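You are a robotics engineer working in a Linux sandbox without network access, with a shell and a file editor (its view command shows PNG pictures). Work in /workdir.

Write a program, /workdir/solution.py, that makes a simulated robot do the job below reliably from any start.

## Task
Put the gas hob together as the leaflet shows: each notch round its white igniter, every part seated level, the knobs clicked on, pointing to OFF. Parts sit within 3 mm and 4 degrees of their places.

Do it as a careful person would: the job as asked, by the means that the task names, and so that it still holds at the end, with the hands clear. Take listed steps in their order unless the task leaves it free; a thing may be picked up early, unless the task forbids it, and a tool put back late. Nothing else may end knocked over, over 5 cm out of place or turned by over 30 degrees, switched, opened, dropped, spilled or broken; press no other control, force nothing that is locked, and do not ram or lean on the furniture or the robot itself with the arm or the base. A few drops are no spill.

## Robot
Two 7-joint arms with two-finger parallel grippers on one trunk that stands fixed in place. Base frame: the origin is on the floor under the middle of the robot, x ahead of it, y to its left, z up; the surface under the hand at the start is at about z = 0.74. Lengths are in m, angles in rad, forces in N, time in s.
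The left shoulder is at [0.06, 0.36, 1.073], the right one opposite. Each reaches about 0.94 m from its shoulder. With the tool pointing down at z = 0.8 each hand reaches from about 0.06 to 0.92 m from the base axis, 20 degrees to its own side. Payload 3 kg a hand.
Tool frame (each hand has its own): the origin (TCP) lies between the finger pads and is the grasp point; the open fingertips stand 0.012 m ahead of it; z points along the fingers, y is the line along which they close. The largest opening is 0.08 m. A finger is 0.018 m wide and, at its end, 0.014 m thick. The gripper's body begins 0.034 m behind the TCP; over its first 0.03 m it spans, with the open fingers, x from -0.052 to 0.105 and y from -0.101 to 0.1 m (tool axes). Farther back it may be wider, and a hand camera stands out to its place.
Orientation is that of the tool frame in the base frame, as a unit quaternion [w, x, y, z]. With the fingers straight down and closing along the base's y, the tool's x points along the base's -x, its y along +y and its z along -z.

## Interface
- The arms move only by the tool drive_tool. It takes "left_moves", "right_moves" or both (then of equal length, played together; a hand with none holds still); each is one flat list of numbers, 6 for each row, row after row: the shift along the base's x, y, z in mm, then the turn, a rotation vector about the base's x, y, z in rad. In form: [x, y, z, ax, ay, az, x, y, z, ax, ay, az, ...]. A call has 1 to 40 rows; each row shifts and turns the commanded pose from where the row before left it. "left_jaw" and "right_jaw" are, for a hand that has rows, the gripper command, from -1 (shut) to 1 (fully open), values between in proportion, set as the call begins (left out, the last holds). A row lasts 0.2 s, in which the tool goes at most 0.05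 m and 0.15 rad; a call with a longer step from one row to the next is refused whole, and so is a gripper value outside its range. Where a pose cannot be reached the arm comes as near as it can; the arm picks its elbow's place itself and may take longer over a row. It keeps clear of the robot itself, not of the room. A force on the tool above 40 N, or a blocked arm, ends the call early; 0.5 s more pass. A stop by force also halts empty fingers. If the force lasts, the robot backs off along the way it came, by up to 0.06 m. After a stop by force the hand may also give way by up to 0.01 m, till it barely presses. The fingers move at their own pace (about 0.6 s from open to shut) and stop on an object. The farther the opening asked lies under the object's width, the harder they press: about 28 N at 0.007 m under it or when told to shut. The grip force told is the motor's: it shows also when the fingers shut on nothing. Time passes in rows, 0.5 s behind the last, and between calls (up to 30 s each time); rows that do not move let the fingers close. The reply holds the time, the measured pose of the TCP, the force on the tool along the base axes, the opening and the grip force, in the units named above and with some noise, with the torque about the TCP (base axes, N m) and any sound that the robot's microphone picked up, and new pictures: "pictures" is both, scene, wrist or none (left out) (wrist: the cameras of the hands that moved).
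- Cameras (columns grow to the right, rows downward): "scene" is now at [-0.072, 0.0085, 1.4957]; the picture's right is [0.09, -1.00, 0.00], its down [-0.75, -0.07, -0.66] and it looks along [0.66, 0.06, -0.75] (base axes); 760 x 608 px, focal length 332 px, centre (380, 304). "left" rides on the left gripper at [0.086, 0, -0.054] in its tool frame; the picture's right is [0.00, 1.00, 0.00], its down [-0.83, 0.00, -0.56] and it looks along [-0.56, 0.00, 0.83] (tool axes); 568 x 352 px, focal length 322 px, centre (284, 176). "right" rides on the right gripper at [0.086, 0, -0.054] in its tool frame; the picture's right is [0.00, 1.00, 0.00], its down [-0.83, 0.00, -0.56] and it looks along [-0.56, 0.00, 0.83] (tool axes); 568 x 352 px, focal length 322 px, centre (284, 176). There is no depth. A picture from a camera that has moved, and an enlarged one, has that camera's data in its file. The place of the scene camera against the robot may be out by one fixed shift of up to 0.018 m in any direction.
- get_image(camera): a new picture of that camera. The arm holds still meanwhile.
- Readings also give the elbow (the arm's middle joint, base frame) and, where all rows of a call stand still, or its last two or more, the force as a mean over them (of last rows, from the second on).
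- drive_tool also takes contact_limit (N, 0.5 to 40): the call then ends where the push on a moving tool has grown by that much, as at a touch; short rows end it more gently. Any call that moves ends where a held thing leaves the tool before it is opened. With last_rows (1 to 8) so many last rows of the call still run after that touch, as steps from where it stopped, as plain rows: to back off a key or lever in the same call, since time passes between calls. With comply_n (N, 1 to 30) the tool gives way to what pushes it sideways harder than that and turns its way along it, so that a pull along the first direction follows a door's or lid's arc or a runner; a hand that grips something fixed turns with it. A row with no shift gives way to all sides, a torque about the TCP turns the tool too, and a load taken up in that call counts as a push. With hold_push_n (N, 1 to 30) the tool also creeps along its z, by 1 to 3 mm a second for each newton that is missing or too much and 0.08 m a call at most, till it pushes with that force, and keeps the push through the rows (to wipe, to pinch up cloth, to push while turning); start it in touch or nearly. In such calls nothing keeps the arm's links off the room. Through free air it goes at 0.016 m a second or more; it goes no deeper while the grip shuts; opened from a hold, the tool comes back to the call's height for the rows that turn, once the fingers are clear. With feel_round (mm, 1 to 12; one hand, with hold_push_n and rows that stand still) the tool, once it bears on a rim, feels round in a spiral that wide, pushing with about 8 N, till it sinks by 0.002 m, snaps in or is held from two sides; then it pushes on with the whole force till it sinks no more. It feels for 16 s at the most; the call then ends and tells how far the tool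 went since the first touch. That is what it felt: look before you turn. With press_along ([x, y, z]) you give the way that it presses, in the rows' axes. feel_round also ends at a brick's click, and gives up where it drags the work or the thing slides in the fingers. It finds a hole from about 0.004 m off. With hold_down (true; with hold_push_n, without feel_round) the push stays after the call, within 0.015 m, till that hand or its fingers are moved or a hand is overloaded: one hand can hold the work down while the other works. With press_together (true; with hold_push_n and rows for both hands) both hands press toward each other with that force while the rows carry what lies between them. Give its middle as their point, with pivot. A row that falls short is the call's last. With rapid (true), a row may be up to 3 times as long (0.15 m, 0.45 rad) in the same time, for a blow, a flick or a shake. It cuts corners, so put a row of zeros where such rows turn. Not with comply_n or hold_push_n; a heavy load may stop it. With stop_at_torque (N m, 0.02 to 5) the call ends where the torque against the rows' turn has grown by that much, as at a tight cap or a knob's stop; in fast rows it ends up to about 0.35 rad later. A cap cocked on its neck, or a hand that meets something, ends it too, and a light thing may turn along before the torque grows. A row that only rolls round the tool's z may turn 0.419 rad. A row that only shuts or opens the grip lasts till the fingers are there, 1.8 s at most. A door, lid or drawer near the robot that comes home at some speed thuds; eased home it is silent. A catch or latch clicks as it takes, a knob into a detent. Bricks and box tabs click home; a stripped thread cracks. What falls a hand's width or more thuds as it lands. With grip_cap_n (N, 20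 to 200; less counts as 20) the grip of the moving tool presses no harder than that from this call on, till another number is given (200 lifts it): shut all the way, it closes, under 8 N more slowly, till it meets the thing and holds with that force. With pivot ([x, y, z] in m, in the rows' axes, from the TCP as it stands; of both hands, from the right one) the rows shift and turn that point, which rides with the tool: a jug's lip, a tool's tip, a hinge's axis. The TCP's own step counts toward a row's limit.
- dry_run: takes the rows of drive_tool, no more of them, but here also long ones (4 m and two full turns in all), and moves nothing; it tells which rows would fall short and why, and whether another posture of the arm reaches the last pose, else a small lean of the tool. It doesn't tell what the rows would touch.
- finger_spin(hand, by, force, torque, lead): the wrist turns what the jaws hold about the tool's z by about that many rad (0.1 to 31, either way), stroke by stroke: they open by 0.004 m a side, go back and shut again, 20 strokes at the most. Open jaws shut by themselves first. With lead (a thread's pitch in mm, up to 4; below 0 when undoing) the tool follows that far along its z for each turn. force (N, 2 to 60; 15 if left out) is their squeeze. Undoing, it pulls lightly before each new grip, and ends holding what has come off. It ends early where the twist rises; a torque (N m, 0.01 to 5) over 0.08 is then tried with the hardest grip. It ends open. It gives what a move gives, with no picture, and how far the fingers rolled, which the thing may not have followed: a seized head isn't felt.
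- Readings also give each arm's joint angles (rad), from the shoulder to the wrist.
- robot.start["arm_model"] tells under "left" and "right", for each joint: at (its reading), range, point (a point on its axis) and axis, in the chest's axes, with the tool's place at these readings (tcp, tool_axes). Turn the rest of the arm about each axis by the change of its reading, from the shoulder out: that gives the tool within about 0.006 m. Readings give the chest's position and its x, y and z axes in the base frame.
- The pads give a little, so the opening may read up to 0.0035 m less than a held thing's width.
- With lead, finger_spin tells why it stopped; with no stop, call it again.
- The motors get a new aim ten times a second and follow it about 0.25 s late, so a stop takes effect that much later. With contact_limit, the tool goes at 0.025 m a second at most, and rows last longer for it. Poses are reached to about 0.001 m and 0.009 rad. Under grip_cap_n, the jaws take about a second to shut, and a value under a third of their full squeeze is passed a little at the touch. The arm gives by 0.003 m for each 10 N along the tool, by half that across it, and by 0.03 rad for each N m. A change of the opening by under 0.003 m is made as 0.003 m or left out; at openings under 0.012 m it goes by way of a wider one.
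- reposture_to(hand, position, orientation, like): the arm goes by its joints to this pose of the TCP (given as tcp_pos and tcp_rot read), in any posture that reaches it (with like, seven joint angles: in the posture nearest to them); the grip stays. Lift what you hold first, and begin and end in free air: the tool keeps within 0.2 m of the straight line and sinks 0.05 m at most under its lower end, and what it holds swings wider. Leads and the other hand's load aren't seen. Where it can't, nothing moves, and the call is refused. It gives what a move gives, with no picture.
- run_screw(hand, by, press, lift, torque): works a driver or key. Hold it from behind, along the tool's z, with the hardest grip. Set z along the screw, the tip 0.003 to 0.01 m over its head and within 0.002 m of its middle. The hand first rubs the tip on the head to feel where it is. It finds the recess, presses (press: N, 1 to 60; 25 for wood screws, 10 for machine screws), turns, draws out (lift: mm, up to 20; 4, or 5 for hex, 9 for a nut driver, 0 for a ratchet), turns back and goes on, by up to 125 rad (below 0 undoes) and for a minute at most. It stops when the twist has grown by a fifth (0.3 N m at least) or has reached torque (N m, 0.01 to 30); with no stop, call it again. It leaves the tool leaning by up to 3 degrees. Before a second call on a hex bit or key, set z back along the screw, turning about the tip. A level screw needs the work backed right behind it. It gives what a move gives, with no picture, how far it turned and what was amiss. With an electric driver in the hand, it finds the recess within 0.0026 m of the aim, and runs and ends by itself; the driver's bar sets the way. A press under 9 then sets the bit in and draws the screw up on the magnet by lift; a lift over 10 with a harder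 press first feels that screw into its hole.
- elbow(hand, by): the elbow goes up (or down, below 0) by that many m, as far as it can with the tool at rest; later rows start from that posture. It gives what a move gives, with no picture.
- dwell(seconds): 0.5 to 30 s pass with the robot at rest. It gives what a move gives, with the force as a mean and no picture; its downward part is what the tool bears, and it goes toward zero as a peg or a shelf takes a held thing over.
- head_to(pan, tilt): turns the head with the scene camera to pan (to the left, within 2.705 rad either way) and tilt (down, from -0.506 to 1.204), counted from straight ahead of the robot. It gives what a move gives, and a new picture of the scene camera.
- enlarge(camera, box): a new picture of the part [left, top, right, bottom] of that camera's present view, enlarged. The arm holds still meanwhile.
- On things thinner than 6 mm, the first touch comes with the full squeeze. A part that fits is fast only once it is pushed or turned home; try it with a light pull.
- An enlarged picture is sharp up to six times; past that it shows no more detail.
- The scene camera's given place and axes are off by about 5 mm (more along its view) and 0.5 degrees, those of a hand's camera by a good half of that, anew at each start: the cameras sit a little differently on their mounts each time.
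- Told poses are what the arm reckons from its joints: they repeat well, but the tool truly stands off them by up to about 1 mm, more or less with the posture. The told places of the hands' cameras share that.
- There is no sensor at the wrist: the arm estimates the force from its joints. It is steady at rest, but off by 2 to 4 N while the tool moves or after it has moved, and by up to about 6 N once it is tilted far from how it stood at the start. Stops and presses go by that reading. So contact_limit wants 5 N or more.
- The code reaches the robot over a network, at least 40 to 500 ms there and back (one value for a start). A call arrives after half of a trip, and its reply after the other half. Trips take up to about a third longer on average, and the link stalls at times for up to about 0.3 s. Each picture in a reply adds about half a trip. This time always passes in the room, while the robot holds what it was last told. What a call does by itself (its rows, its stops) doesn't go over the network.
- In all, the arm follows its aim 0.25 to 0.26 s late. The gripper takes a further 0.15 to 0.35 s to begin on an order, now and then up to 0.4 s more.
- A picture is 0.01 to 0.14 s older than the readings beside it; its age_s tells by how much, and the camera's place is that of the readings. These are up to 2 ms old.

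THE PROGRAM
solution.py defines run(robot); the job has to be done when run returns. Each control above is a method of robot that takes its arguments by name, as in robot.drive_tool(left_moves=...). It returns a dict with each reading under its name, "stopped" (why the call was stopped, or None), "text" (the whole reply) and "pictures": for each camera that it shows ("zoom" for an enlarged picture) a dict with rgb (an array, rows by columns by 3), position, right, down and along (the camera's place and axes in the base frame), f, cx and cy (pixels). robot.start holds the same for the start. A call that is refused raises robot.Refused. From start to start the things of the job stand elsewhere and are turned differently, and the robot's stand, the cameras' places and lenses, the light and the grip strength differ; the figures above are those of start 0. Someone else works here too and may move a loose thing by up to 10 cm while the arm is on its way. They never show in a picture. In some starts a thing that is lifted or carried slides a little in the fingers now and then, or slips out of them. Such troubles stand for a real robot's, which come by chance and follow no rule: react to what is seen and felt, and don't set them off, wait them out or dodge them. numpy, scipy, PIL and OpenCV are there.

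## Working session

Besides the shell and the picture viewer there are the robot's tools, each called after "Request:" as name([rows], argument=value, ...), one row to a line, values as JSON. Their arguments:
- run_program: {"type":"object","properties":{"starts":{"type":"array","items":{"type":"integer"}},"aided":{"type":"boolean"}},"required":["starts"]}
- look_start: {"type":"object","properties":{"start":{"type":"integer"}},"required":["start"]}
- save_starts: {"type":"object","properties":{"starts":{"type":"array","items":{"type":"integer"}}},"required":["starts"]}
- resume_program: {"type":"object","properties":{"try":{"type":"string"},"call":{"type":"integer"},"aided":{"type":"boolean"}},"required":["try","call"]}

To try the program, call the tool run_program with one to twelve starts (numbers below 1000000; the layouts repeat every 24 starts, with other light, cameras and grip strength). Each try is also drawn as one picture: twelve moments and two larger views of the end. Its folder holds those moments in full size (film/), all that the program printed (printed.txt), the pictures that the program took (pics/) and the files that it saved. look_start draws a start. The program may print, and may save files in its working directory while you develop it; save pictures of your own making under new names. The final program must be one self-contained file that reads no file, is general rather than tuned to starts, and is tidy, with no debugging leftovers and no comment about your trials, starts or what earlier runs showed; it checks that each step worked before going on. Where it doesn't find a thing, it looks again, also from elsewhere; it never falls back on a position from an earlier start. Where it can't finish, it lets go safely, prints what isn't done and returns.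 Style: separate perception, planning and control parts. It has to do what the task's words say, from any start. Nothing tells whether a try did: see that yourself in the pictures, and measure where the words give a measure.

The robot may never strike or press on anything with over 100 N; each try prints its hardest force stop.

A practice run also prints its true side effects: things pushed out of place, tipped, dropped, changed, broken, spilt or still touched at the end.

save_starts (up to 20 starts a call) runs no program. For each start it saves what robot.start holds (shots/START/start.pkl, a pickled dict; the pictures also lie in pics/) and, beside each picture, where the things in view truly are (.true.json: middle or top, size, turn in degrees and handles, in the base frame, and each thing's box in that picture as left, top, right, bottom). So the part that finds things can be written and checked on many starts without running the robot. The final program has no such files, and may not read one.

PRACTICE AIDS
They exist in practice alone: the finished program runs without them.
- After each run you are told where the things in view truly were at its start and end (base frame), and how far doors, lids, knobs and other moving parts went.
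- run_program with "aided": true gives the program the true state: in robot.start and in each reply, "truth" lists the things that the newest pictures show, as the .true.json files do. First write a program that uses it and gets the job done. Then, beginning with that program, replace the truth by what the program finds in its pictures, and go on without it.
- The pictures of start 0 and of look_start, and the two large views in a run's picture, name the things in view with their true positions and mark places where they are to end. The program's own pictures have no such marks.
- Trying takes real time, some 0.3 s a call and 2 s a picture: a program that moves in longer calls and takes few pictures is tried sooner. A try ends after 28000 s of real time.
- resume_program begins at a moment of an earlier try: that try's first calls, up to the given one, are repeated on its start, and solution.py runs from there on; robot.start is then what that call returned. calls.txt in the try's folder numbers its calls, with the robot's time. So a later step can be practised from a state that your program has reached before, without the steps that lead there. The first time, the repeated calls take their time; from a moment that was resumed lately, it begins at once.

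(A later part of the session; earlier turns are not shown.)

View /tmp/m.png

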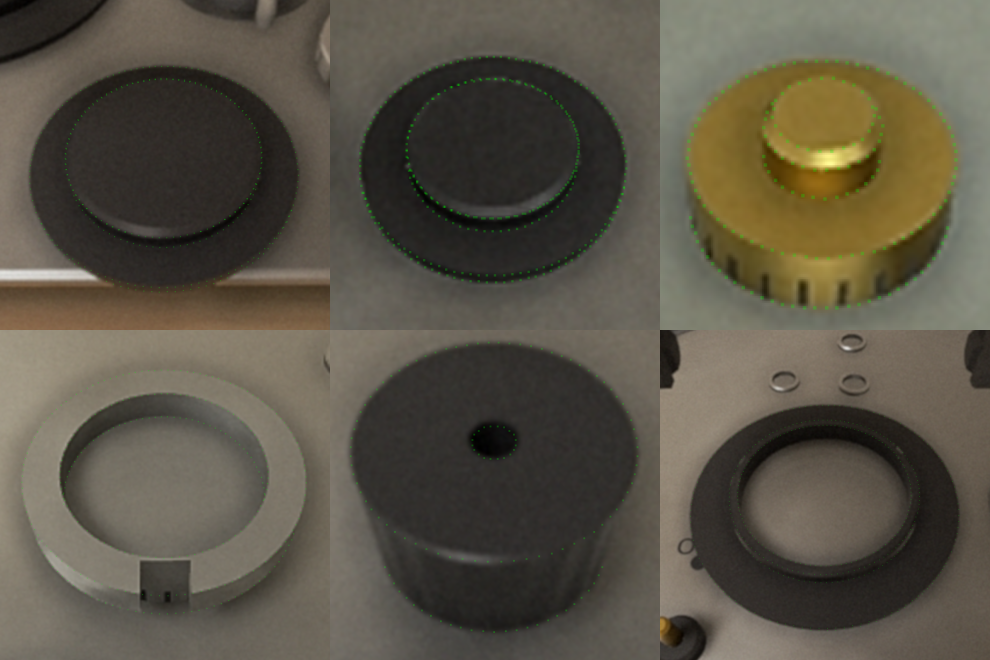

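```bash
cd /workdir; ls; wc -l src/*; cat src/0_head.py src/1_kit.py
```

```text
dev
pics
runs
shots
solution.py
src
start0
  111 src/0_head.py
  380 src/1_kit.py
  545 src/2_perception.py
  296 src/3_planning.py
  182 src/4_control.py
  429 src/5_job.py
 1943 total
"""Puts a three-burner gas hob together in the order of its leaflet.

The file has five parts: the shapes of the kit and of the hand, perception,
planning, control, and the job that ties them together. Lengths are in metres
unless a name or a comment says millimetres; poses are 4 x 4 matrices.
"""
from collections import Counter
from contextlib import suppress
from dataclasses import dataclass
from functools import lru_cache, partial

import cv2
import numpy as np
from scipy import ndimage
from scipy.optimize import least_squares
from scipy.spatial.transform import Rotation
from scipy.stats import qmc

MM = 0.001
DEG = np.pi / 180
FULL, QUARTER = 360 * DEG, 90 * DEG
UP = np.array([0.0, 0.0, 1.0])


def shift(x=0.0, y=0.0, z=0.0):
    pose = np.eye(4)
    pose[:3, 3] = x, y, z
    return pose


def turn(x=0.0, y=0.0, z=0.0):
    pose = np.eye(4)
    pose[:3, :3] = Rotation.from_rotvec([x, y, z]).as_matrix()
    return pose


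def inverse(pose):
    return np.linalg.inv(pose)


def apply(poses, points):
    """Points moved by a pose, or by each of many poses."""
    if poses.ndim == 2:
        return np.asarray(points) @ poses[:3, :3].T + poses[:3, 3]
    return points @ poses[..., :3, :3].swapaxes(-1, -2) + poses[..., None, :3, 3]


def raised(pose, height):
    return shift(z=height) @ pose


def nudged(pose, step):
    """The pose shifted by step[:3] and turned about its origin by step[3:], in base axes."""
    result = turn(*step[3:]) @ pose
    result[:3, 3] = pose[:3, 3] + step[:3]
    return result


def difference(goal, pose):
    """The step that nudges pose onto goal."""
    rotation = Rotation.from_matrix(goal[:3, :3] @ pose[:3, :3].T)
    return np.r_[goal[:3, 3] - pose[:3, 3], rotation.as_rotvec()]


def yaw_of(pose):
    return np.arctan2(pose[1, 0] - pose[0, 1], pose[0, 0] + pose[1, 1])


def tilt_of(pose):
    return np.arccos(np.clip(pose[2, 2], -1, 1))


def levelled(pose):
    return shift(*pose[:3, 3]) @ turn(z=yaw_of(pose))


def distance(a, b):
    """How far apart poses are, seen from above."""
    return np.linalg.norm(a[..., :2, 3] - b[..., :2, 3], axis=-1)


def unit(vectors):
    return vectors / (np.linalg.norm(vectors, axis=-1, keepdims=True) + 1e-12)


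def capped(vector, most):
    """The vector, shortened to that length if it is longer."""
    return vector * most / max(most, np.linalg.norm(vector))


def dot(a, b):
    return (a * b).sum(-1, keepdims=True)


def wrapped(angle, period=FULL):
    return (angle + period / 2) % period - period / 2


def lattice(*ticks):
    return np.stack(np.meshgrid(*ticks), -1).reshape(-1, len(ticks))


def spread_out(poses, rating, gap, count):
    """The poses with the lowest ratings that are at least a gap apart."""
    rating, chosen = np.array(rating, float), []
    while len(chosen) < count and np.isfinite(rating).any():
        chosen.append(poses[rating.argmin()])
        rating[distance(poses, chosen[-1]) < gap] = np.inf
    return chosen


# ---------------------------------------------------------------------------
# Shapes of the kit and of the hand
# ---------------------------------------------------------------------------

class Shape:
    """Solids (boxes and turned bodies) and the edges that show on them; built in mm."""

    def __init__(self):
        self.points = np.zeros((0, 3))
        self.tangents = np.zeros((0, 3))
        self.rounded = np.zeros(0, bool)
        self.boxes = []
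        self.lathes = []

    def add_edges(self, points, tangents, rounded=False):
        """A rounded edge shows only where it is the outline of the shape."""
        self.points = np.r_[self.points, points * MM]
        self.tangents = np.r_[self.tangents, tangents]
        self.rounded = np.r_[self.rounded, np.broadcast_to(rounded, len(points))]
        return self

    def circles(self, *circles, at=(0, 0), gap=0, rounded=False):
        """Circles (radius, height), each broken by a gap of that width on its -x side."""
        for radius, height in circles:
            count = int(np.clip(4 * radius, 20, 120))
            angle = (np.arange(count) + 0.5) * 2 * np.pi / count
            cos, sin = np.cos(angle), np.sin(angle)
            keep = (cos > 0) | (abs(radius * sin) >= gap / 2)
            points = np.c_[at[0] + radius * cos, at[1] + radius * sin, np.full(count, height)]
            self.add_edges(points[keep], np.c_[-sin, cos, 0 * cos][keep], rounded)
        return self

    def line(self, start, end, spacing=2.5):
        start, span = np.array(start, float), np.subtract(end, start)
        length = np.linalg.norm(span)
        count = max(2, round(length / spacing))
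        share = (np.arange(count)[:, None] + 0.5) / count
        return self.add_edges(start + share * span, np.tile(span / length, (count, 1)))

    def box(self, low, high):
        self.boxes.append((np.array(low) * MM, np.array(high) * MM, np.eye(4)))
        return self

    def lathe(self, top, bottom=None, at=(0, 0)):
        """A turned body between two outlines of (radius, height), listed from the axis out."""
        top = np.array(top, float) * MM
        bottom = top[[0, -1]] * [1, 0] if bottom is None else np.array(bottom, float) * MM
        self.lathes.append((np.array(at) * MM, top.T, bottom.T))
        return self

    def repeated(self, yaws):
        """The edges and boxes of this shape, once at each of the turns."""
        shape, turns = Shape(), [turn(z=yaw) for yaw in yaws]
        shape.add_edges(np.concatenate([apply(t, self.points / MM) for t in turns]),
                        np.concatenate([apply(t, self.tangents) for t in turns]))
        shape.boxes = [(low, high, t @ frame) for t in turns for low, high, frame in self.boxes]
        return shape

    def marked(self, mark):
        """This shape with the edges of another added."""
        shape = Shape().add_edges(self.points / MM, self.tangents, self.rounded)
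        shape.boxes, shape.lathes = self.boxes, self.lathes
        return shape.add_edges(mark.points / MM, mark.tangents)

    @property
    def radius(self):
        return np.hypot(*self.points[:, :2].T).max()

    @property
    def height(self):
        return self.points[:, 2].max()

    def span(self, points):
        """The lowest and highest z of the solids over points of the xy plane; infinite if none."""
        lows, highs = [], []
        for low, high, frame in self.boxes:
            local = points @ frame[:2, :2]
            inside = ((local >= low[:2]) & (local <= high[:2])).all(-1)
            lows.append(np.where(inside, low[2], np.inf))
            highs.append(np.where(inside, high[2], -np.inf))
        for at, top, bottom in self.lathes:
            r = np.linalg.norm(points - at, axis=-1)
            lows.append(np.interp(r, *bottom, left=np.inf, right=np.inf))
            highs.append(np.interp(r, *top, left=-np.inf, right=-np.inf))
        return np.min(lows, axis=0), np.max(highs, axis=0)

    def shown(self, eye):
        """Which points of the edges show to an eye."""
        shown, rounded = ~self.hides(self.points, eye), self.points[self.rounded]
        shown[self.rounded] &= ~self.hides(rounded, 2 * rounded - eye)
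        return shown

    def hides(self, points, eye):
        """Which of the points lie behind a solid as seen from the eye."""
        rays = eye - points
        length = np.linalg.norm(rays, axis=1)
        rays /= length[:, None]
        rays[abs(rays) < 1e-9] = 1e-9
        hidden = np.zeros(len(points), bool)
        for low, high, frame in self.boxes:
            origin, way = points @ frame[:3, :3], rays @ frame[:3, :3] + 1e-12
            a, b = (low + 0.3 * MM - origin) / way, (high - 0.3 * MM - origin) / way
            enter, leave = np.minimum(a, b).max(1), np.maximum(a, b).min(1)
            hidden |= (leave > np.maximum(enter, 0.5 * MM)) & (enter < length)
        for at, top, bottom in self.lathes:
            a = (bottom[1].min() - points[:, 2]) / rays[:, 2]
            b = (top[1].max() - points[:, 2]) / rays[:, 2]
            enter = np.maximum(np.minimum(a, b), 0.7 * MM)
            leave = np.minimum(np.maximum(a, b), length)
            entry = points[:, :2] + enter[:, None] * rays[:, :2] - at
            near = (leave > enter) & (np.hypot(*entry.T) < top[0, -1] + leave - enter)
            march = enter[near, None] + (leave - enter)[near, None] * np.linspace(0, 1, 20) ** 1.5
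            probe = points[near, None] + march[..., None] * rays[near, None]
            r, z = np.hypot(probe[..., 0] - at[0], probe[..., 1] - at[1]), probe[..., 2]
            hidden[near] |= ((z < np.interp(r, *top, left=-1, right=-1) - 0.1 * MM)
                             & (z > np.interp(r, *bottom))).any(1)
        return hidden


TABLE_GUESS = 0.74
WORKTOP = (0.25, -0.8), (1.15, 1.0)
NOTCH = 9.6
PLATE = (208, 218.5, 40)
SEATS = {"wok": (85, 100, 62, 96), "large": (105, -115, 38, 81), "small": (-95, -115, 31, 81)}
SPINDLES = [(-150, 170), (-150, 100), (-150, 30)]
BURNER_DOTS = [(-31.6, 5.4), (-29.5, -3.5), (-35.2, -3.5)]
IGNITER_TURN = 11.3 * DEG


def wok_base_shape():
    return (Shape().circles((62, 10.4), (60, 12), gap=NOTCH + 2)
            .circles((39, 18.3), (37.5, 20), (35.5, 20), (15, 24), (10, 24), (15, 12))
            .lathe([(0, 12), (60, 12), (62, 10.4)])
            .lathe([(35.5, 20), (37.5, 20), (39, 18.3)], [(35.5, 12), (39, 12)])
            .lathe([(9, 23), (10, 24), (15, 24)], [(9, 12), (15, 12)]))


def crown_shape(r):
    return (Shape().circles((r, 8.4), (r - 2, 10), gap=NOTCH + 2)
            .circles((r - 8, 20), (r - 12, 20), (7, 13))
            .lathe([(0, 13), (r - 13, 13), (r - 13, 19), (r - 12, 20), (r - 8, 20),
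                    (r - 8, 10), (r - 2, 10), (r, 8.4)]))


def notch_shape(radius, height):
    """The sides of the rim notch that takes the igniter; it opens towards -x."""
    shape, half = Shape(), NOTCH / 2
    mouth = -np.sqrt(radius ** 2 - half ** 2)
    for y in (-half, half):
        shape.line((7.3 - radius, y, height), (mouth + 2, y, height), 0.4)
        shape.line((mouth + 2, y, height), (mouth, y, height - 1.6), 0.7)
        shape.line((mouth, y, 0.5), (mouth, y, height - 2), 1.2)
    return shape


def flame_ring_shape():
    return (Shape().circles((54, 16), (54, 0), (41, 16))
            .lathe([(40, 15), (41, 16), (54, 16)]))


def inner_crown_shape():
    return (Shape().circles((19, 19), (19, 8), (13, 19))
            .lathe([(0, 13), (12, 13), (12, 18), (13, 19), (19, 19)], [(0, 8), (19, 8)]))


def ring_cap_shape():
    return (Shape().circles((56, 9), (56, 5), (54, 11), (37, 11), (35, 9))
            .lathe([(35, 9), (37, 11), (54, 11), (56, 9)], [(35, 0), (40, 0), (40, 5), (56, 5)]))


def cap_shape(r):
    return (Shape().circles((r, 9.5), (r, 6.2)).circles((r - 1.8, 11.3), rounded=True)
            .lathe([(0, 12), (r / 2, 11.8), (r - 1.8, 11.3), (r, 9.5)], [(0, 6.2), (r, 6.2)]))


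def bezel_shape():
    return (Shape().circles((23, 0), (23, 7), (22.2, 8), (9.25, 8))
            .lathe([(9.25, 8), (22.2, 8), (23, 7)]))


def knob_shape():
    return (Shape().circles((19, 0), (17.4, 20.5), (16, 22.5))
            .lathe([(0, 22.5), (16, 22.5), (17.4, 20.5), (19, 0)]))


def pointer_shape():
    """The white line on a knob; it points towards +x."""
    shape = Shape()
    for y in (-1.4, 1.4):
        shape.line((2, y, 22.8), (16.5, y, 22.8), 0.7)
    return shape


def support_shape(half, tip):
    """A square frame on four feet, with an arm that reaches in from each side."""
    shape, outer, inner = Shape(), half + 3.8, half - 3.8
    for x in (outer, inner):
        for z in (9.5, 17):
            shape.line((x, -x, z), (x, x, z), 4)
    for y in (-3.35, 3.35):
        shape.line((tip, y, 55), (half + 3, y, 55))
        shape.line((tip, y, 48), (inner, y, 48))
        shape.line((half + 3, y, 17), (half + 3, y, 55))
        shape.line((inner, y, 17), (inner, y, 48))
    shape.line((tip, -3.35, 55), (tip, 3.35, 55), 1.5)
    shape.box((inner, -outer, 9.5), (outer, outer, 17))
    shape.box((tip, -3.35, 48), (half + 3, 3.35, 55))
    shape.box((inner, -3.35, 16), (half + 3, 3.35, 49))
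    shape.box((half - 5, half - 5, 0), (half + 5, half + 5, 10))
    return shape.repeated(QUARTER * np.arange(4))


def coffee_ring_shape():
    """The slots on its underside lie along x and y."""
    return Shape().circles((40.6, 12), (36, 12)).lathe([(36, 12), (40.6, 12), (41, 11.4)])


def spoke_shape():
    """The spokes of the coffee ring, halfway between its slots."""
    shape = Shape()
    for y in (-1.8, 1.8):
        shape.line(*apply(turn(z=45 * DEG), [(11.2, y, 12), (36, y, 12)]), 1.5)
    return shape.repeated(QUARTER * np.arange(4))


def hob_shape():
    """The hob, with its origin in the middle of the plate's top and the knobs towards -x."""
    shape, (x, y, depth) = Shape(), PLATE
    shape.box((-x, -y, -depth), (x, y, 0))
    for x, y, r, half in SEATS.values():
        shape.circles((r - 4.75, 0), (r - 9, 8.1), (r - 10.4, 9.6), (r - 14, 9.6),
                      (r - 17.9, 2.9), at=(x, y))
        shape.lathe([(0, 2.9), (r - 17.9, 2.9), (r - 14, 9.6), (r - 10.4, 9.6), (r - 9, 8.1),
                     (r - 4.75, 0)], at=(x, y))
        shape.lathe([(0, 18.3), (2.5, 18.3)], at=(x - (r - 3.5) * np.cos(IGNITER_TURN),
                                                  y - (r - 3.5) * np.sin(IGNITER_TURN)))
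        for at in [(x + dx, y + dy) for dx in (-half, half) for dy in (-half, half)]:
            shape.circles((6.4, 3), (8.4, 2), (8.4, 0), at=at)
            shape.lathe([(6.4, 3), (7.5, 3), (8.4, 2)], at=at)
    for (x, y), (dx, dy) in zip(SPINDLES, BURNER_DOTS):
        shape.circles((8.3, 0), (8.3, 5.4), (7.1, 7.3), (2.8, 20.6), at=(x, y))
        shape.circles((3, 0), at=(x + 31, y)).circles((2, 0), at=(x + dx, y + dy))
        shape.lathe([(0, 21.6), (2.8, 20.6), (3, 7.3), (7.1, 7.3), (8.3, 5.4)], at=(x, y))
    return shape


def plate_rim_shape():
    """The rounded rim of the plate: it shows from afar, but too vaguely for fine measures."""
    shape, (x, y, _) = Shape(), PLATE
    for sign in (-1, 1):
        shape.line((sign * x, -y, 0), (sign * x, y, 0), 6)
        shape.line((-x, sign * y, 0), (x, sign * y, 0), 6)
    return shape


def leaflet_shape():
    """The leaflet on its folded stand, with its origin in the middle of its lower edge."""
    shape, corners = Shape(), [(0, 211, 0), (0, -211, 0), (148, -211, 263), (148, 211, 263)]
    for k in range(4):
        shape.line(corners[k - 1], corners[k], 8)
    for x in range(0, 148, 15):
        shape.box((x + 1, -211, 0), (300 - x, 211, (x + 15) * 263 / 148))
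    return shape


def hand_shape(opening):
    """The fingers and the gripper's body in the tool frame, as they block the view."""
    shape, half = Shape().box((-22, -102, -100), (22, 102, -34)), opening / MM / 2
    for side in (-1, 1):
        for width, thickness, back, front in ((9.7, 15, -8, 12.7), (11, 20, -18, -6),
                                              (12, 27, -35, -16)):
            near, far = sorted((side * (half - 0.5), side * (half + thickness)))
            shape.box((-width, near, back), (width, far, front))
    return shape


HOB, LEAFLET = hob_shape(), leaflet_shape()


@dataclass(frozen=True, eq=False)
class Grip:
    """A way to hold a kind of part; lengths in mm."""
    width: float            # the opening that holds it
    free: float             # the opening that clears it; less than width where the fingers spread
    tips: float             # the height of the fingertips over its foot
    offset: float = 0       # from its axis to the TCP, along the closing line
    step: float = 15 * DEG  # between the ways round the axis that it can be taken
    lean: float = 45 * DEG  # the most that the tool may lean about the closing line

    @property
    def squeeze(self):
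        """The opening to ask for."""
        return 0 if self.free > self.width else self.width + 8


@dataclass(frozen=True, eq=False)
class Kind:
    name: str
    shape: Shape
    tone: str               # black, grey, brass or mirror
    face: tuple             # radius and height (mm) where that tone shows
    grips: list             # the surest first
    period: float = 0       # the turn after which it looks the same; 0 for any
    mark: Shape = None      # what shows the turn of a round part
    righted: "Kind" = None  # for a part that lies upside down, its kind the right way up

    @property
    def proper(self):
        return self.righted or self

    @property
    def square(self):
        return bool(self.period) and self.mark is None


WOK_BASE = Kind("wok burner base", wok_base_shape(), "grey", (48, 12),
                [Grip(30, 36, 14, lean=15 * DEG)], FULL, notch_shape(62, 12))
LARGE_CROWN = Kind("large burner crown", crown_shape(38), "grey", (28, 20),
                   [Grip(60, 72, 12)], FULL, notch_shape(38, 10))
SMALL_CROWN = Kind("small burner crown", crown_shape(31), "grey", (21, 20),
                   [Grip(46, 58, 12)], FULL, notch_shape(31, 10))
FLAME_RING = Kind("brass flame ring", flame_ring_shape(), "brass", (47.5, 16),
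                  [Grip(14.5, 26, 2, offset=47), Grip(14.5, 24, 9, offset=47, lean=8 * DEG)])
INNER_CROWN = Kind("brass inner crown", inner_crown_shape(), "brass", (16, 19),
                   [Grip(38, 47, 8.5)])
RING_CAP = Kind("black ring cap", ring_cap_shape(), "black", (45.5, 11),
                [Grip(21.5, 34, 1.5, offset=45, lean=30 * DEG),
                 Grip(21.5, 25, 2, offset=45, lean=15 * DEG)])
WOK_CAP = Kind("wok burner cap", cap_shape(20.8), "black", (14, 11),
               [Grip(42, 52, 1.5), Grip(42, 50, 4.5, lean=8 * DEG)])
LARGE_CAP = Kind("large burner cap", cap_shape(33.8), "black", (26, 10.5), [Grip(68, 80, 1.5)])
SMALL_CAP = Kind("small burner cap", cap_shape(26.8), "black", (20, 10.5), [Grip(54, 66, 1.5)])
BEZEL = Kind("knob bezel", bezel_shape(), "mirror", (16, 8), [Grip(45.5, 56, 1.5)])
KNOB = Kind("control knob", knob_shape(), "black", (10, 22.5),
            [Grip(36.5, 48, 7)], FULL, pointer_shape())
LARGE_SUPPORT = Kind("large pan support", support_shape(96, 29.7), "black", (60, 55),
                     [Grip(34.5, 22, 46, step=QUARTER, lean=30 * DEG)], QUARTER)
SMALL_SUPPORT = Kind("small pan support", support_shape(81, 20), "black", (50, 55),
                     [Grip(14.5, 4, 44, step=QUARTER, lean=30 * DEG)], QUARTER)
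COFFEE_RING = Kind("coffee pot ring", coffee_ring_shape(), "mirror", (38.3, 12),
                   [Grip(6, 16, 1.5, offset=38.3, step=QUARTER, lean=30 * DEG),
                    Grip(6, 16, 6.5, offset=38.3, step=QUARTER, lean=8 * DEG)],
                   QUARTER, spoke_shape())


@dataclass(frozen=True, eq=False)
class Place:
    """Where a part belongs: its pose on the hob, and the place of the part that locates it."""
    name: str
    kind: Kind
    pose: np.ndarray
    base: "Place" = None


def leaflet_steps():
    """The places, in the order in which the leaflet fills them."""
    def on_hob(name, kind, at, height, yaw=0.0):
        return Place(name, kind, shift(at[0] * MM, at[1] * MM, height * MM) @ turn(z=yaw))

    def on(base, kind, height):
        return Place(kind.name, kind, base.pose @ shift(z=height * MM), base)

    wok, large, small = [on_hob(kind.name, kind, SEATS[seat], 2, IGNITER_TURN) for seat, kind
                         in zip(SEATS, (WOK_BASE, LARGE_CROWN, SMALL_CROWN))]
    ring, inner = on(wok, FLAME_RING, 12), on(wok, INNER_CROWN, 16)
    caps = [on(ring, RING_CAP, 11), on(inner, WOK_CAP, 13),
            on(large, LARGE_CAP, 14), on(small, SMALL_CAP, 14)]
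    sides = list(zip(("left", "middle", "right"), SPINDLES))
    bezels = [on_hob(f"{side} bezel", BEZEL, at, 0) for side, at in sides]
    knobs = [on_hob(f"{side} knob", KNOB, at, 8) for side, at in sides]
    supports = [on_hob(f"pan support of the {seat} burner", kind, SEATS[seat], 0) for seat, kind
                in zip(SEATS, (LARGE_SUPPORT, SMALL_SUPPORT, SMALL_SUPPORT))]
    return [wok, large, small, ring, inner, *caps, *bezels, *knobs, *supports,
            on(supports[-1], COFFEE_RING, 49)]


PLACES = leaflet_steps()
KINDS = list(dict.fromkeys(place.kind for place in PLACES))
```

```bash
cd /workdir; cat src/2_perception.py
```

```text
# ---------------------------------------------------------------------------
# Perception
# ---------------------------------------------------------------------------

SPREAD = np.r_[np.zeros((1, 6)), 2 * qmc.Halton(6, scramble=False).random(4000)[1:] - 1]


class View:
    """A picture and its camera; mount is the camera's true pose in its told frame."""

    def __init__(self, picture, mount, screens=()):
        u, _, vt = np.linalg.svd(np.c_[picture["right"], picture["down"], picture["along"]])
        self.told = shift(*picture["position"])
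        self.told[:3, :3] = u @ vt
        self.pose = self.told @ mount
        self.f = picture["f"]
        self.centre = np.array([picture["cx"], picture["cy"]]) - 0.5
        self.rgb = picture["rgb"]
        self.size = np.array(self.rgb.shape[1::-1])
        self.screens = list(screens)
        self.log = np.log(cv2.GaussianBlur(self.rgb.astype(np.float32), (0, 0), 0.8) + 20)
        self.slope = [cv2.Sobel(self.log, -1, 1 - k, k, scale=1 / 8) for k in (0, 1)]
        self.grain = float(np.median(np.linalg.norm(self.slope[0][::3, ::3], axis=-1)))

    @property
    def eye(self):
        return self.pose[:3, 3]

    def project(self, points):
        """The pixels and depths of points."""
        local = (points - self.eye) @ self.pose[:3, :3]
        depth = np.maximum(local[..., 2], 1e-3)
        return self.centre + self.f * local[..., :2] / depth[..., None], depth

    def frames(self, pixels, border=2):
        return ((pixels >= border) & (pixels < self.size - 1 - border)).all(-1)

    def sees(self, points, screens=()):
        """Which points are in the picture and behind none of the (shape, pose) screens."""
        seen = self.frames(self.project(points)[0])
        for shape, pose in [*screens, *self.screens]:
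            back = inverse(pose)
            seen[seen] = ~shape.hides(apply(back, points[seen]), apply(back, self.eye))
        return seen


def sample(image, pixels):
    pixels = pixels.astype(np.float32)
    return cv2.remap(image, pixels[..., 0], pixels[..., 1], cv2.INTER_LINEAR,
                     borderMode=cv2.BORDER_REPLICATE)


class EdgeProbe:
    """The picture's edges near those of a shape, searched square to each of the latter."""

    def __init__(self, view, shape, pose, screens, span):
        points = apply(pose, shape.points)
        self.seen = view.sees(points, screens) & shape.shown(apply(inverse(pose), view.eye))
        points = points[self.seen]
        pixels, depth = view.project(points)
        ahead = points + 0.1 * MM * shape.tangents[self.seen] @ pose[:3, :3].T
        along = view.project(ahead)[0] - pixels
        along /= np.linalg.norm(along, axis=1, keepdims=True) + 1e-12
        across = along[:, ::-1] * [1, -1]
        self.pixel = depth / view.f
        slant = ((pixels - view.centre) * across).sum(1) / view.f
        normal = np.c_[across, -slant] @ view.pose[:3, :3].T
        self.jacobian = np.c_[normal, np.cross(points - pose[:3, 3], normal)]
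        self.offsets = np.zeros((len(points), 0))
        self.weights = np.zeros((len(points), 0))
        if len(points):
            self.find_edges(view, pixels, along, across, span)

    def find_edges(self, view, pixels, along, across, span):
        reach = int(np.clip(span / np.median(self.pixel), 3, 150)) + 1
        line = pixels[:, None] + np.arange(-reach, reach + 1)[:, None] * across[:, None]
        gx, gy = [sum(sample(slope, line + k * along[:, None]) for k in (-1.5, 0, 1.5)) / 3
                  for slope in view.slope]
        square, askew = [np.linalg.norm(gx * way[:, None, :1] + gy * way[:, None, 1:], axis=-1)
                         for way in (across, along)]
        left, middle, right = square[:, :-2], square[:, 1:-1], square[:, 2:]
        strength = np.maximum(middle - 1.5 * askew[:, 1:-1] - 1.5 * view.grain, 0)
        strength *= (middle > left) & (middle >= right) & view.frames(line[:, 1:-1])
        fraction = 0.5 * (right - left) / np.maximum(2 * middle - left - right, 1e-9)
        best = np.argsort(-strength, axis=1)[:, :8]
        place = best + 1 - reach + np.take_along_axis(fraction.clip(-0.5, 0.5), best, 1)
        strength = np.take_along_axis(strength, best, 1)
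        self.offsets = place * self.pixel[:, None]
        self.weights = strength / (strength + 0.01 + 2 * view.grain)

    def affinity(self, step, width):
        """How well each found edge matches its model edge, once that has moved by step."""
        miss = self.offsets - (self.jacobian @ step)[:, None]
        width = np.maximum(width, 0.8 * self.pixel)[:, None]
        return self.weights * np.exp(-0.5 * (miss / width) ** 2), miss, width

    def scores(self, steps, width):
        """The summed match for each of many steps."""
        if not self.offsets.size:
            return np.zeros(len(steps))
        pitch = width / 2
        count = int((abs(self.jacobian) @ abs(steps).max(0)).max() / pitch) + 2
        miss = self.offsets[:, :, None] - np.arange(-count, count + 1) * pitch
        width = np.maximum(width, 0.8 * self.pixel)[:, None, None]
        table = (self.weights[:, :, None] * np.exp(-0.5 * (miss / width) ** 2)).max(1)
        moves = (np.rint(self.jacobian @ batch.T / pitch).astype(int)
                 for batch in np.array_split(steps, 20))
        return np.concatenate([np.take_along_axis(table, one + count, 1).sum(0) for one in moves])


@dataclass
class Fit:
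    pose: np.ndarray
    quality: float
    share: float
    turn_seen: bool = True


def descend(probes, step, drift, freedom, widths):
    """Improves a step so that the probes match better; drift is what has been moved before."""
    for width in np.repeat(widths, 5):
        normal, pull = np.diag(freedom ** -2.0), -(drift + step) / freedom ** 2
        for probe in probes:
            match, miss, blur = probe.affinity(step, width)
            match *= 0.2 / (match.sum(1, keepdims=True) + 0.3) / blur ** 2
            normal += probe.jacobian.T @ (probe.jacobian * match.sum(1)[:, None])
            pull += probe.jacobian.T @ (match * miss).sum(1)
        step = step + np.linalg.solve(normal, pull)
    return step


def fit(shape, pose, views, freedom, screens=()):
    """Moves the pose until the shape's edges lie on those in the views.

    freedom gives, for each of the six ways to move (base axes), by how much the given pose
    is apt to be off; twice that is searched. The quality tells how well the visible edges
    matched, the share how many are visible.
    """
    freedom = np.maximum(freedom, 1e-7)
    travel = 2 * freedom * [1, 1, 1, *[shape.radius] * 3]
    width = 0.3 * MM
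    while np.prod(1 + 1.3 * travel / width) > len(SPREAD):
        width *= 1.1
    probes = [EdgeProbe(view, shape, pose, screens, np.linalg.norm(travel)) for view in views]
    steps = 2 * freedom * SPREAD
    score = sum(probe.scores(steps, width) for probe in probes)
    fits = []
    for _ in range(5):
        step = steps[score.argmax()]
        score[abs((steps - step) * travel / (2 * freedom)).max(1) < 2 * width] = -1
        step = descend(probes, step, np.zeros(6), freedom, (width, width / 2))
        fits.append(polish(shape, nudged(pose, step), pose, views, freedom, screens, width))
    return max(fits, key=lambda one: one.quality * np.sqrt(one.share) * (
        1 - 0.01 * np.sum((difference(one.pose, pose) / freedom) ** 2)))


def polish(shape, pose, first, views, freedom, screens, width):
    probes = [EdgeProbe(view, shape, pose, screens, 2 * width) for view in views]
    step = descend(probes, np.zeros(6), difference(pose, first), freedom,
                   np.geomspace(width / 2, 0.12 * MM, 3))
    match = np.concatenate([probe.affinity(step, 0.3 * MM)[0].max(1, initial=0)
                            for probe in probes])
    share = np.any([probe.seen for probe in probes], axis=0)[~shape.rounded].mean()
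    return Fit(nudged(pose, step), float(match.mean()) if len(match) else 0.0, float(share))


class EdgeMap:
    """The edges of some views, laid out on level planes over a rectangle (low to high)."""

    def __init__(self, views, low, high, pitch):
        self.views, self.pitch = views, pitch
        ticks = [np.arange(low[k], high[k], pitch) for k in (0, 1)]
        self.cells = np.stack(np.meshgrid(*ticks, 0.0, indexing="ij"), -1)[:, :, 0]
        self.images = []
        for view in views:
            pixel = np.linalg.norm(self.cells.mean((0, 1)) + TABLE_GUESS * UP - view.eye) / view.f
            self.images.append(cv2.GaussianBlur(view.log, (0, 0), 0.3 * pitch / pixel))
        self.layers = {}

    def layer(self, z):
        """Edge strength times the cosine and the sine of twice the edge's direction."""
        key = round(z / self.pitch * 2)
        if key not in self.layers:
            field, count = np.zeros((*self.cells.shape[:2], 2), np.float32), 0
            for view, image in zip(self.views, self.images):
                pixels = view.project(self.cells + z * UP)[0]
                gx, gy = np.gradient(sample(image, pixels), axis=(0, 1))
                xx, yy, xy = (gx * gx).sum(-1), (gy * gy).sum(-1), (gx * gy).sum(-1)
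                inside = view.frames(pixels, 4)[..., None]
                field += inside * np.stack([yy - xx, -2 * xy], -1) / (xx + yy + 0.005)[..., None]
                count = count + inside
            field /= np.maximum(count, 1)
            self.layers[key] = cv2.split(cv2.GaussianBlur(field, (0, 0), 0.6))
        return self.layers[key]

    @staticmethod
    def outline(shape):
        """The points and tangents of the level edges that show from above."""
        used = (abs(shape.tangents[:, 2]) < 0.5) & shape.shown(5 * UP)
        return shape.points[used], shape.tangents[used]

    def match(self, shape, poses):
        """How well the edges match the shape at each of the poses."""
        points, tangents = (part[::len(part) // 150 + 1] for part in self.outline(shape))
        ways = tangents @ poses[:, :3, :3].swapaxes(1, 2)
        angle = 2 * np.arctan2(ways[..., 1], ways[..., 0])
        i, j, k = np.rint((apply(poses, points) - self.cells[0, 0]) / self.pitch).astype(int).T
        stack = np.array([self.layer(level * self.pitch) for level in range(k.min(), k.max() + 1)])
        field = stack[k - k.min(), :, i.clip(0, stack.shape[2] - 1), j.clip(0, stack.shape[3] - 1)]
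        return (field[..., 0] * np.cos(angle.T) + field[..., 1] * np.sin(angle.T)).mean(0)

    def response(self, shape, z, yaw):
        """For each cell, how well the edges match the shape if it stood there."""
        points, tangents = (apply(turn(z=yaw), part) for part in self.outline(shape))
        angle = 2 * np.arctan2(tangents[:, 1], tangents[:, 0])
        cells = np.rint(points / self.pitch).astype(int)
        half, total = abs(cells[:, :2]).max(), 0
        for level in np.unique(cells[:, 2]):
            here = cells[:, 2] == level
            for field, weights in zip(self.layer(z + level * self.pitch),
                                      (np.cos(angle), np.sin(angle))):
                kernel = np.zeros((2 * half + 1, 2 * half + 1), np.float32)
                np.add.at(kernel, tuple(cells[here, :2].T + half), weights[here])
                total += cv2.filter2D(field, -1, kernel, borderType=cv2.BORDER_CONSTANT)
        return total / len(points)

    def candidates(self, shape, z, yaws, count):
        """The likeliest poses of a shape that stands level at height z."""
        responses = np.array([self.response(shape, z, yaw) for yaw in yaws])
        best = responses.max(0)
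        peaks = np.argwhere((best == ndimage.maximum_filter(best, 15)) & (best > 0.08))
        peaks = sorted(map(tuple, peaks), key=lambda cell: -best[cell])[:count]
        return [shift(*self.cells[i, j, :2], z) @ turn(z=yaws[responses[:, i, j].argmax()])
                for i, j in peaks]


def freedom_of(across, height, tilt, yaw):
    """The freedom of a fit, from mm and degrees."""
    return np.array([across * MM, across * MM, height * MM, tilt * DEG, tilt * DEG, yaw * DEG])


LEVEL, ASKEW = freedom_of(2, 0.4, 0.3, 1.5), freedom_of(3, 3.5, 4, 3)


def has_tone(kind, pose, views, screens):
    """Whether the top face of a part there has the colour of its kind, or is out of sight."""
    angle = np.arange(16) * (kind.period if kind.square else FULL / 16)
    radius, height = np.array(kind.face) * MM
    points = apply(pose, np.c_[radius * np.cos(angle), radius * np.sin(angle), 0 * angle + height])
    colours = np.concatenate([
        sample(view.log, view.project(points)[0][None])[0, view.sees(points, screens)]
        for view in views])
    if len(colours) < 2 or kind.tone == "mirror":
        return True
    red, _, blue = np.median(colours, axis=0)
    return red - blue > 0.6 if kind.tone == "brass" else red - blue < 0.45


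def read_turn(kind, pose, views, screens):
    """The pose turned so that the part's mark lies on the one in the views, or None."""
    yaws = np.arange(-kind.period / 2, kind.period / 2, 1.5 * DEG)
    marks, left = kind.mark.repeated(yaws), kind.mark.points[:, 1] > 0
    score = np.zeros(len(yaws))
    for view in views:
        probe = EdgeProbe(view, marks, pose, [(kind.shape, pose), *screens], 1.5 * MM)
        match = np.zeros(len(marks.points))
        match[probe.seen] = probe.affinity(np.zeros(6), 0.6 * MM)[0].max(1, initial=0)
        match = match.reshape(len(yaws), -1)
        score = np.maximum(score, np.sqrt(match[:, left].mean(1) * match[:, ~left].mean(1)))
    score -= np.median(score)
    best = score.argmax()
    rival = score[abs(wrapped(yaws - yaws[best], kind.period)) > 25 * DEG].max()
    return pose @ turn(z=yaws[best]) if score[best] > max(0.15, 1.3 * rival) else None


def measure(kind, pose, views, screens, level=None, askew=None):
    """Fits a part to the views, with its turn where that shows.

    It is taken to be level, unless the freedom askew gives a clearly better fit.
    """
    found = None
    for start, freedom in ((levelled(pose), level), (pose, askew)):
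        if freedom is not None:
            one = fit(kind.shape, start, views, freedom * [1, 1, 1, 1, 1, kind.square], screens)
            if found is None or one.quality > 1.1 * found.quality + 0.02:
                found = one
    if found.share < 0.12 or not has_tone(kind, found.pose, views, screens):
        found.quality = 0.0
    if kind.mark is not None and found.quality > 0.2:
        turned = read_turn(kind, found.pose, views, screens)
        found.turn_seen = turned is not None
        if found.turn_seen:
            found.pose = polish(kind.shape.marked(kind.mark), turned, turned, views,
                                freedom_of(0.3, 0.1, 0.1, 3), screens, 1.5 * MM).pose
    return found


def find_hob(views):
    """The hob's pose as the views have it, which may be some cm off, or None."""
    edges, shape = EdgeMap(views, *WORKTOP, 6 * MM), HOB.marked(plate_rim_shape())
    found = [fit(shape, pose, views, freedom_of(10, 12, 0.5, 1))
             for pose in edges.candidates(shape, TABLE_GUESS + PLATE[2] * MM,
                                          np.arange(-45, 46, 2.5) * DEG, 2)]
    best = max(found, key=lambda one: one.quality, default=None)
    if best is None or best.quality < 0.3:
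        return None
    return fit(shape, best.pose, views, freedom_of(3, 3, 0.4, 0.4)).pose


def find_leaflet(views, hob):
    """The leaflet's pose; if it doesn't show, it is taken to stand right behind the hob."""
    behind, screens = hob @ shift(PLATE[0] * MM, 0, -PLATE[2] * MM), [(HOB, hob)]
    best = max((fit(LEAFLET, behind @ shift(0.1) @ turn(z=yaw * DEG), views,
                    freedom_of(65, 1, 0.2, 3), screens) for yaw in range(-24, 25, 12)),
               key=lambda one: one.quality)
    best = fit(LEAFLET, best.pose, views, freedom_of(6, 2, 0.3, 1), screens)
    return levelled(best.pose) if best.quality > 0.5 else behind @ shift(0.02)


def find_parts(world, kinds, views, low, high):
    """Adds to the world the missing parts of these kinds that stand in the rectangle."""
    fine, coarse = EdgeMap(views, low, high, 2 * MM), EdgeMap(views, low, high, 5 * MM)
    for kind in sorted(kinds, key=lambda kind: -kind.shape.radius):
        edges, yaws = (coarse, np.arange(-45, 45, 3) * DEG) if kind.square else (fine, [0.0])
        freedom = freedom_of(edges.pitch / MM, 0.7, 0.2, 1.5)
        for level in (world.table, world.hob[2, 3]):
            if not world.missing(kind):
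                break
            found = [measure(kind, pose, views, world.solids(near=pose), freedom)
                     for pose in edges.candidates(kind.shape, level, yaws, 12)
                     if world.has_room(kind, pose)]
            for one in sorted(found, key=lambda one: -one.quality):
                if (one.quality > 0.45 and one.share > 0.2 and world.missing(kind)
                        and world.has_room(kind, one.pose)):
                    world.parts.append(Part(kind, one.pose))


def find_fallen(world, lost, views, radius):
    """Looks round where a part was lost for it, lying any way on whatever is there."""
    kind, centre = lost.kind, lost.pose[:2, 3]
    pitch, yaws = (6 * MM, np.arange(0, 90, 6) * DEG) if kind.square else (3 * MM, [0.0])
    spots = lattice(*[np.arange(-radius, radius, pitch)] * 2)
    spots = centre + spots[np.hypot(*spots.T) < radius]
    relief = Relief(world)
    poses = np.concatenate([relief.resting(kind.shape, spots, yaw) for yaw in yaws])
    margin = radius + kind.shape.radius
    match = EdgeMap(views, centre - margin, centre + margin, pitch).match(kind.shape, poses)
    guesses = spread_out(poses, -match, 3 * pitch, 8) + [
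        world.hob @ place.pose for place in PLACES
        if place.kind is kind and distance(world.hob @ place.pose, lost.pose) < radius]
    loose = freedom_of(pitch / MM, 3.5, 0.2 / kind.shape.radius, 3)
    found = [measure(kind, pose, views, world.solids(near=pose), askew=loose) for pose in guesses]
    found = [one for one in found if not any(
        np.linalg.norm(difference(part.pose, one.pose)[:3]) < 6 * MM
        and abs(part.kind.shape.radius - kind.shape.radius) < 8 * MM for part in world.parts)]
    best = max(found, key=lambda one: one.quality, default=None)
    if best is None:
        return None
    best = measure(kind, best.pose, views, world.solids(near=best.pose),
                   freedom_of(2, 2, 0.3, 1), freedom_of(2, 2, 3, 1))
    return best.pose if best.quality > 0.38 else None


def hob_offset(world, views, screens):
    """What moves the hob from where it is thought to be to where these views have it."""
    found = fit(HOB, world.hob, views, freedom_of(1.3, 0.6, 0.1, 0.1), screens)
    return found.pose @ inverse(world.hob) if found.quality > 0.25 else np.eye(4)


class Seating:
    """How a part sits in a place. Offset and lean count in shares of what the job allows."""

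    def __init__(self, world, part, place, views):
        kind, site = part.kind, world.hob @ place.pose
        goal = hob_offset(world, views, world.solids(near=site)[1:]) @ site
        found = measure(kind, goal, views, world.solids(part, near=site), LEVEL, ASKEW)
        self.pose, self.miss = found.pose, difference(goal, found.pose)
        self.seen, self.gone = found.quality > 0.3, found.quality < 0.15 and found.share > 0.3
        self.offset = np.hypot(*self.miss[:2]) / (3 * MM)
        self.lean = max(abs(self.miss[2]) / (3 * MM),
                        tilt_of(self.pose) / min(4 * DEG, 2 * MM / kind.shape.radius))
        self.twist = bool(kind.period) * abs(self.miss[5]) / ((1.6 if kind.square else 3) * DEG)

    def within(self, share):
        return self.seen and max(self.offset, self.lean, self.twist) < share


def solve_mount(views, hob, spot, plate_height):
    """A hand camera's mount and the hob's pose, from views of one spot of the plate.

    The views are from different turns of the wrist; the plate's height was felt.
    """
    fits = [fit(HOB, hob, [view], freedom_of(5, 5, 0.3, 0.3)) for view in views]
    fits = [fit(HOB, one.pose, [view], freedom_of(1.5, 1.5, 0.3, 0.3))
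            for one, view in zip(fits, views)]
    seen = [(view.told, inverse(view.pose) @ one.pose @ spot)
            for one, view in zip(fits, views) if one.quality > 0.25]

    def poses(x):
        return nudged(np.eye(4), x[:6]), nudged(hob @ spot, x[6:])

    def errors(x):
        mount, site = poses(x)
        misses = [difference(told @ mount @ local, site) / freedom_of(0.15, 0.15, 0.1, 0.1)
                  for told, local in seen]
        return np.r_[np.concatenate(misses), x[:6] / freedom_of(4, 4, 0.3, 0.3),
                     site[2, :2] / (0.15 * DEG), (site[2, 3] - plate_height) / (0.2 * MM)]

    if len(seen) < 2:
        return None
    mount, site = poses(least_squares(errors, np.zeros(12), x_scale=0.01).x)
    return mount, levelled(site) @ inverse(spot)


@dataclass(eq=False)
class Part:
    kind: Kind
    pose: np.ndarray
    place: Place = None
    strayed: bool = False


class World:
    """What is known of the hob, the leaflet and the parts."""

    def __init__(self, hob, leaflet):
        self.hob, self.leaflet, self.parts, self.lost = hob, leaflet, [], []

    @property
    def table(self):
        return self.hob[2, 3] - PLATE[2] * MM

    def missing(self, kind):
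        return (sum(place.kind is kind.proper for place in PLACES)
                - sum(part.kind.proper is kind.proper for part in self.parts))

    def part_at(self, place):
        return next((part for part in self.parts if part.place is place), None)

    def loose(self, kind):
        return [part for part in self.parts if part.kind.proper is kind and part.place is None]

    def on_top(self, part):
        """Whether no placed part sits on it."""
        return not any(other.place and other.place.base is part.place is not None
                       for other in self.parts)

    def lose(self, part):
        """Notes that a part isn't where it was thought to be."""
        if part in self.parts:
            self.parts.remove(part)
            self.lost.append(part)

    def loosen(self, part, seating):
        """Notes that a part doesn't sit in its place."""
        part.place, part.strayed = None, True
        if seating.seen:
            part.pose = seating.pose
        else:
            self.lose(part)

    def solids(self, *without, near=None):
        """The (shape, pose) of everything, or of what is near enough to hide a thing."""
        parts = [(part.kind.shape, part.pose) for part in self.parts if part not in without
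                 and (near is None or distance(part.pose, near) < 0.25)]
        return [(HOB, self.hob), *parts] + [(LEAFLET, self.leaflet)] * (near is None)

    def has_room(self, kind, pose):
        """Whether a loose part could stand there, on the plate or on the table."""
        local = abs(apply(inverse(self.hob), pose[:3, 3]))
        on_plate = (local[:2] < np.array(PLATE[:2]) * MM).all()
        return on_plate == (local[2] < PLATE[2] / 2 * MM) and all(
            distance(part.pose, pose) > 0.6 * (kind.shape.radius + part.kind.shape.radius)
            for part in self.parts)


@lru_cache
def top_image(shape):
    half = int(shape.radius / MM) + 120 * (shape is LEAFLET) + 8
    ticks = np.arange(-half, half + 1) * MM
    top = shape.span(np.stack(np.meshgrid(ticks, ticks), -1))[1]
    return np.maximum(top, -1).astype(np.float32)


@lru_cache
def footprint(shape):
    """Points under a part, on the plane of its foot."""
    ticks = np.arange(-150, 151, 6) * MM
    points = lattice(ticks, ticks, [0.0])
    outline = cv2.convexHull((shape.points[:, :2] / MM).astype(np.float32))
    inside = [cv2.pointPolygonTest(outline, tuple(point[:2] / MM), True) > -2 for point in points]
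    return points[inside]


@lru_cache
def underside(shape):
    """Points on the faces that a part can come to rest on."""
    ticks = np.arange(-150, 151, 4) * MM
    points = lattice(ticks, ticks)
    points = np.c_[points, shape.span(points)[0]]
    levels = [points[points[:, 2].round(3) == z] for z in np.unique(points[:, 2].round(3))[:-1]]
    return np.concatenate([level[::len(level) // 90 + 1] for level in levels])


class Relief:
    """The height of the things on the table, in cells of a millimetre."""

    LOW, SIZE = np.array([0.0, -1.1]), (1500, 2400)

    def __init__(self, world, *without):
        height = np.full(self.SIZE[::-1], world.table, np.float32)
        for shape, pose in world.solids(*without):
            image = top_image(shape)
            half = len(image) // 2
            warp = cv2.getRotationMatrix2D((half, half), -np.degrees(yaw_of(pose)), 1)
            top = cv2.warpAffine(image, warp, image.shape, flags=cv2.INTER_NEAREST, borderValue=-1)
            x, y = np.rint((pose[:2, 3] - self.LOW) / MM).astype(int) - half
            window = height[y:y + len(top), x:x + len(top)]
            foot = pose[2, 3] + shape.radius * np.sin(tilt_of(pose))
            np.maximum(window, top[:len(window), :window.shape[1]] + foot, out=window)
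        self.maps = {margin: cv2.dilate(height, cv2.getStructuringElement(
            cv2.MORPH_ELLIPSE, (2 * margin + 1,) * 2)) for margin in (0, 4, 10)}

    def heights(self, points, margin):
        """The height of the highest thing within margin mm of each point."""
        cells = np.rint((points[..., :2] - self.LOW) / MM).astype(int)
        cells = cells.clip(0, np.array(self.SIZE) - 1)
        return self.maps[margin][cells[..., 1], cells[..., 0]]

    def clearance(self, poses, points, margin):
        """For each pose, how high its points pass over all that is within margin mm of them."""
        placed = apply(poses, points)
        return (placed[..., 2] - self.heights(placed, margin)).min(-1)

    def resting(self, shape, spots, yaw):
        """For each spot, the pose in which a shape lies lowest with its middle over that spot."""
        tilts = lattice(*[np.sinh(np.linspace(-2, 2, 13)) * 11 * DEG] * 2)
        turns = np.array([turn(*tilt) @ turn(z=yaw) for tilt in tilts])
        poses = np.array([shift(*spot) for spot in spots])
        depth = np.array([self.clearance(poses @ one, underside(shape), 0) for one in turns])
        poses = poses @ turns[depth.argmax(0)]
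        poses[:, 2, 3] = -depth.max(0)
        return poses
```

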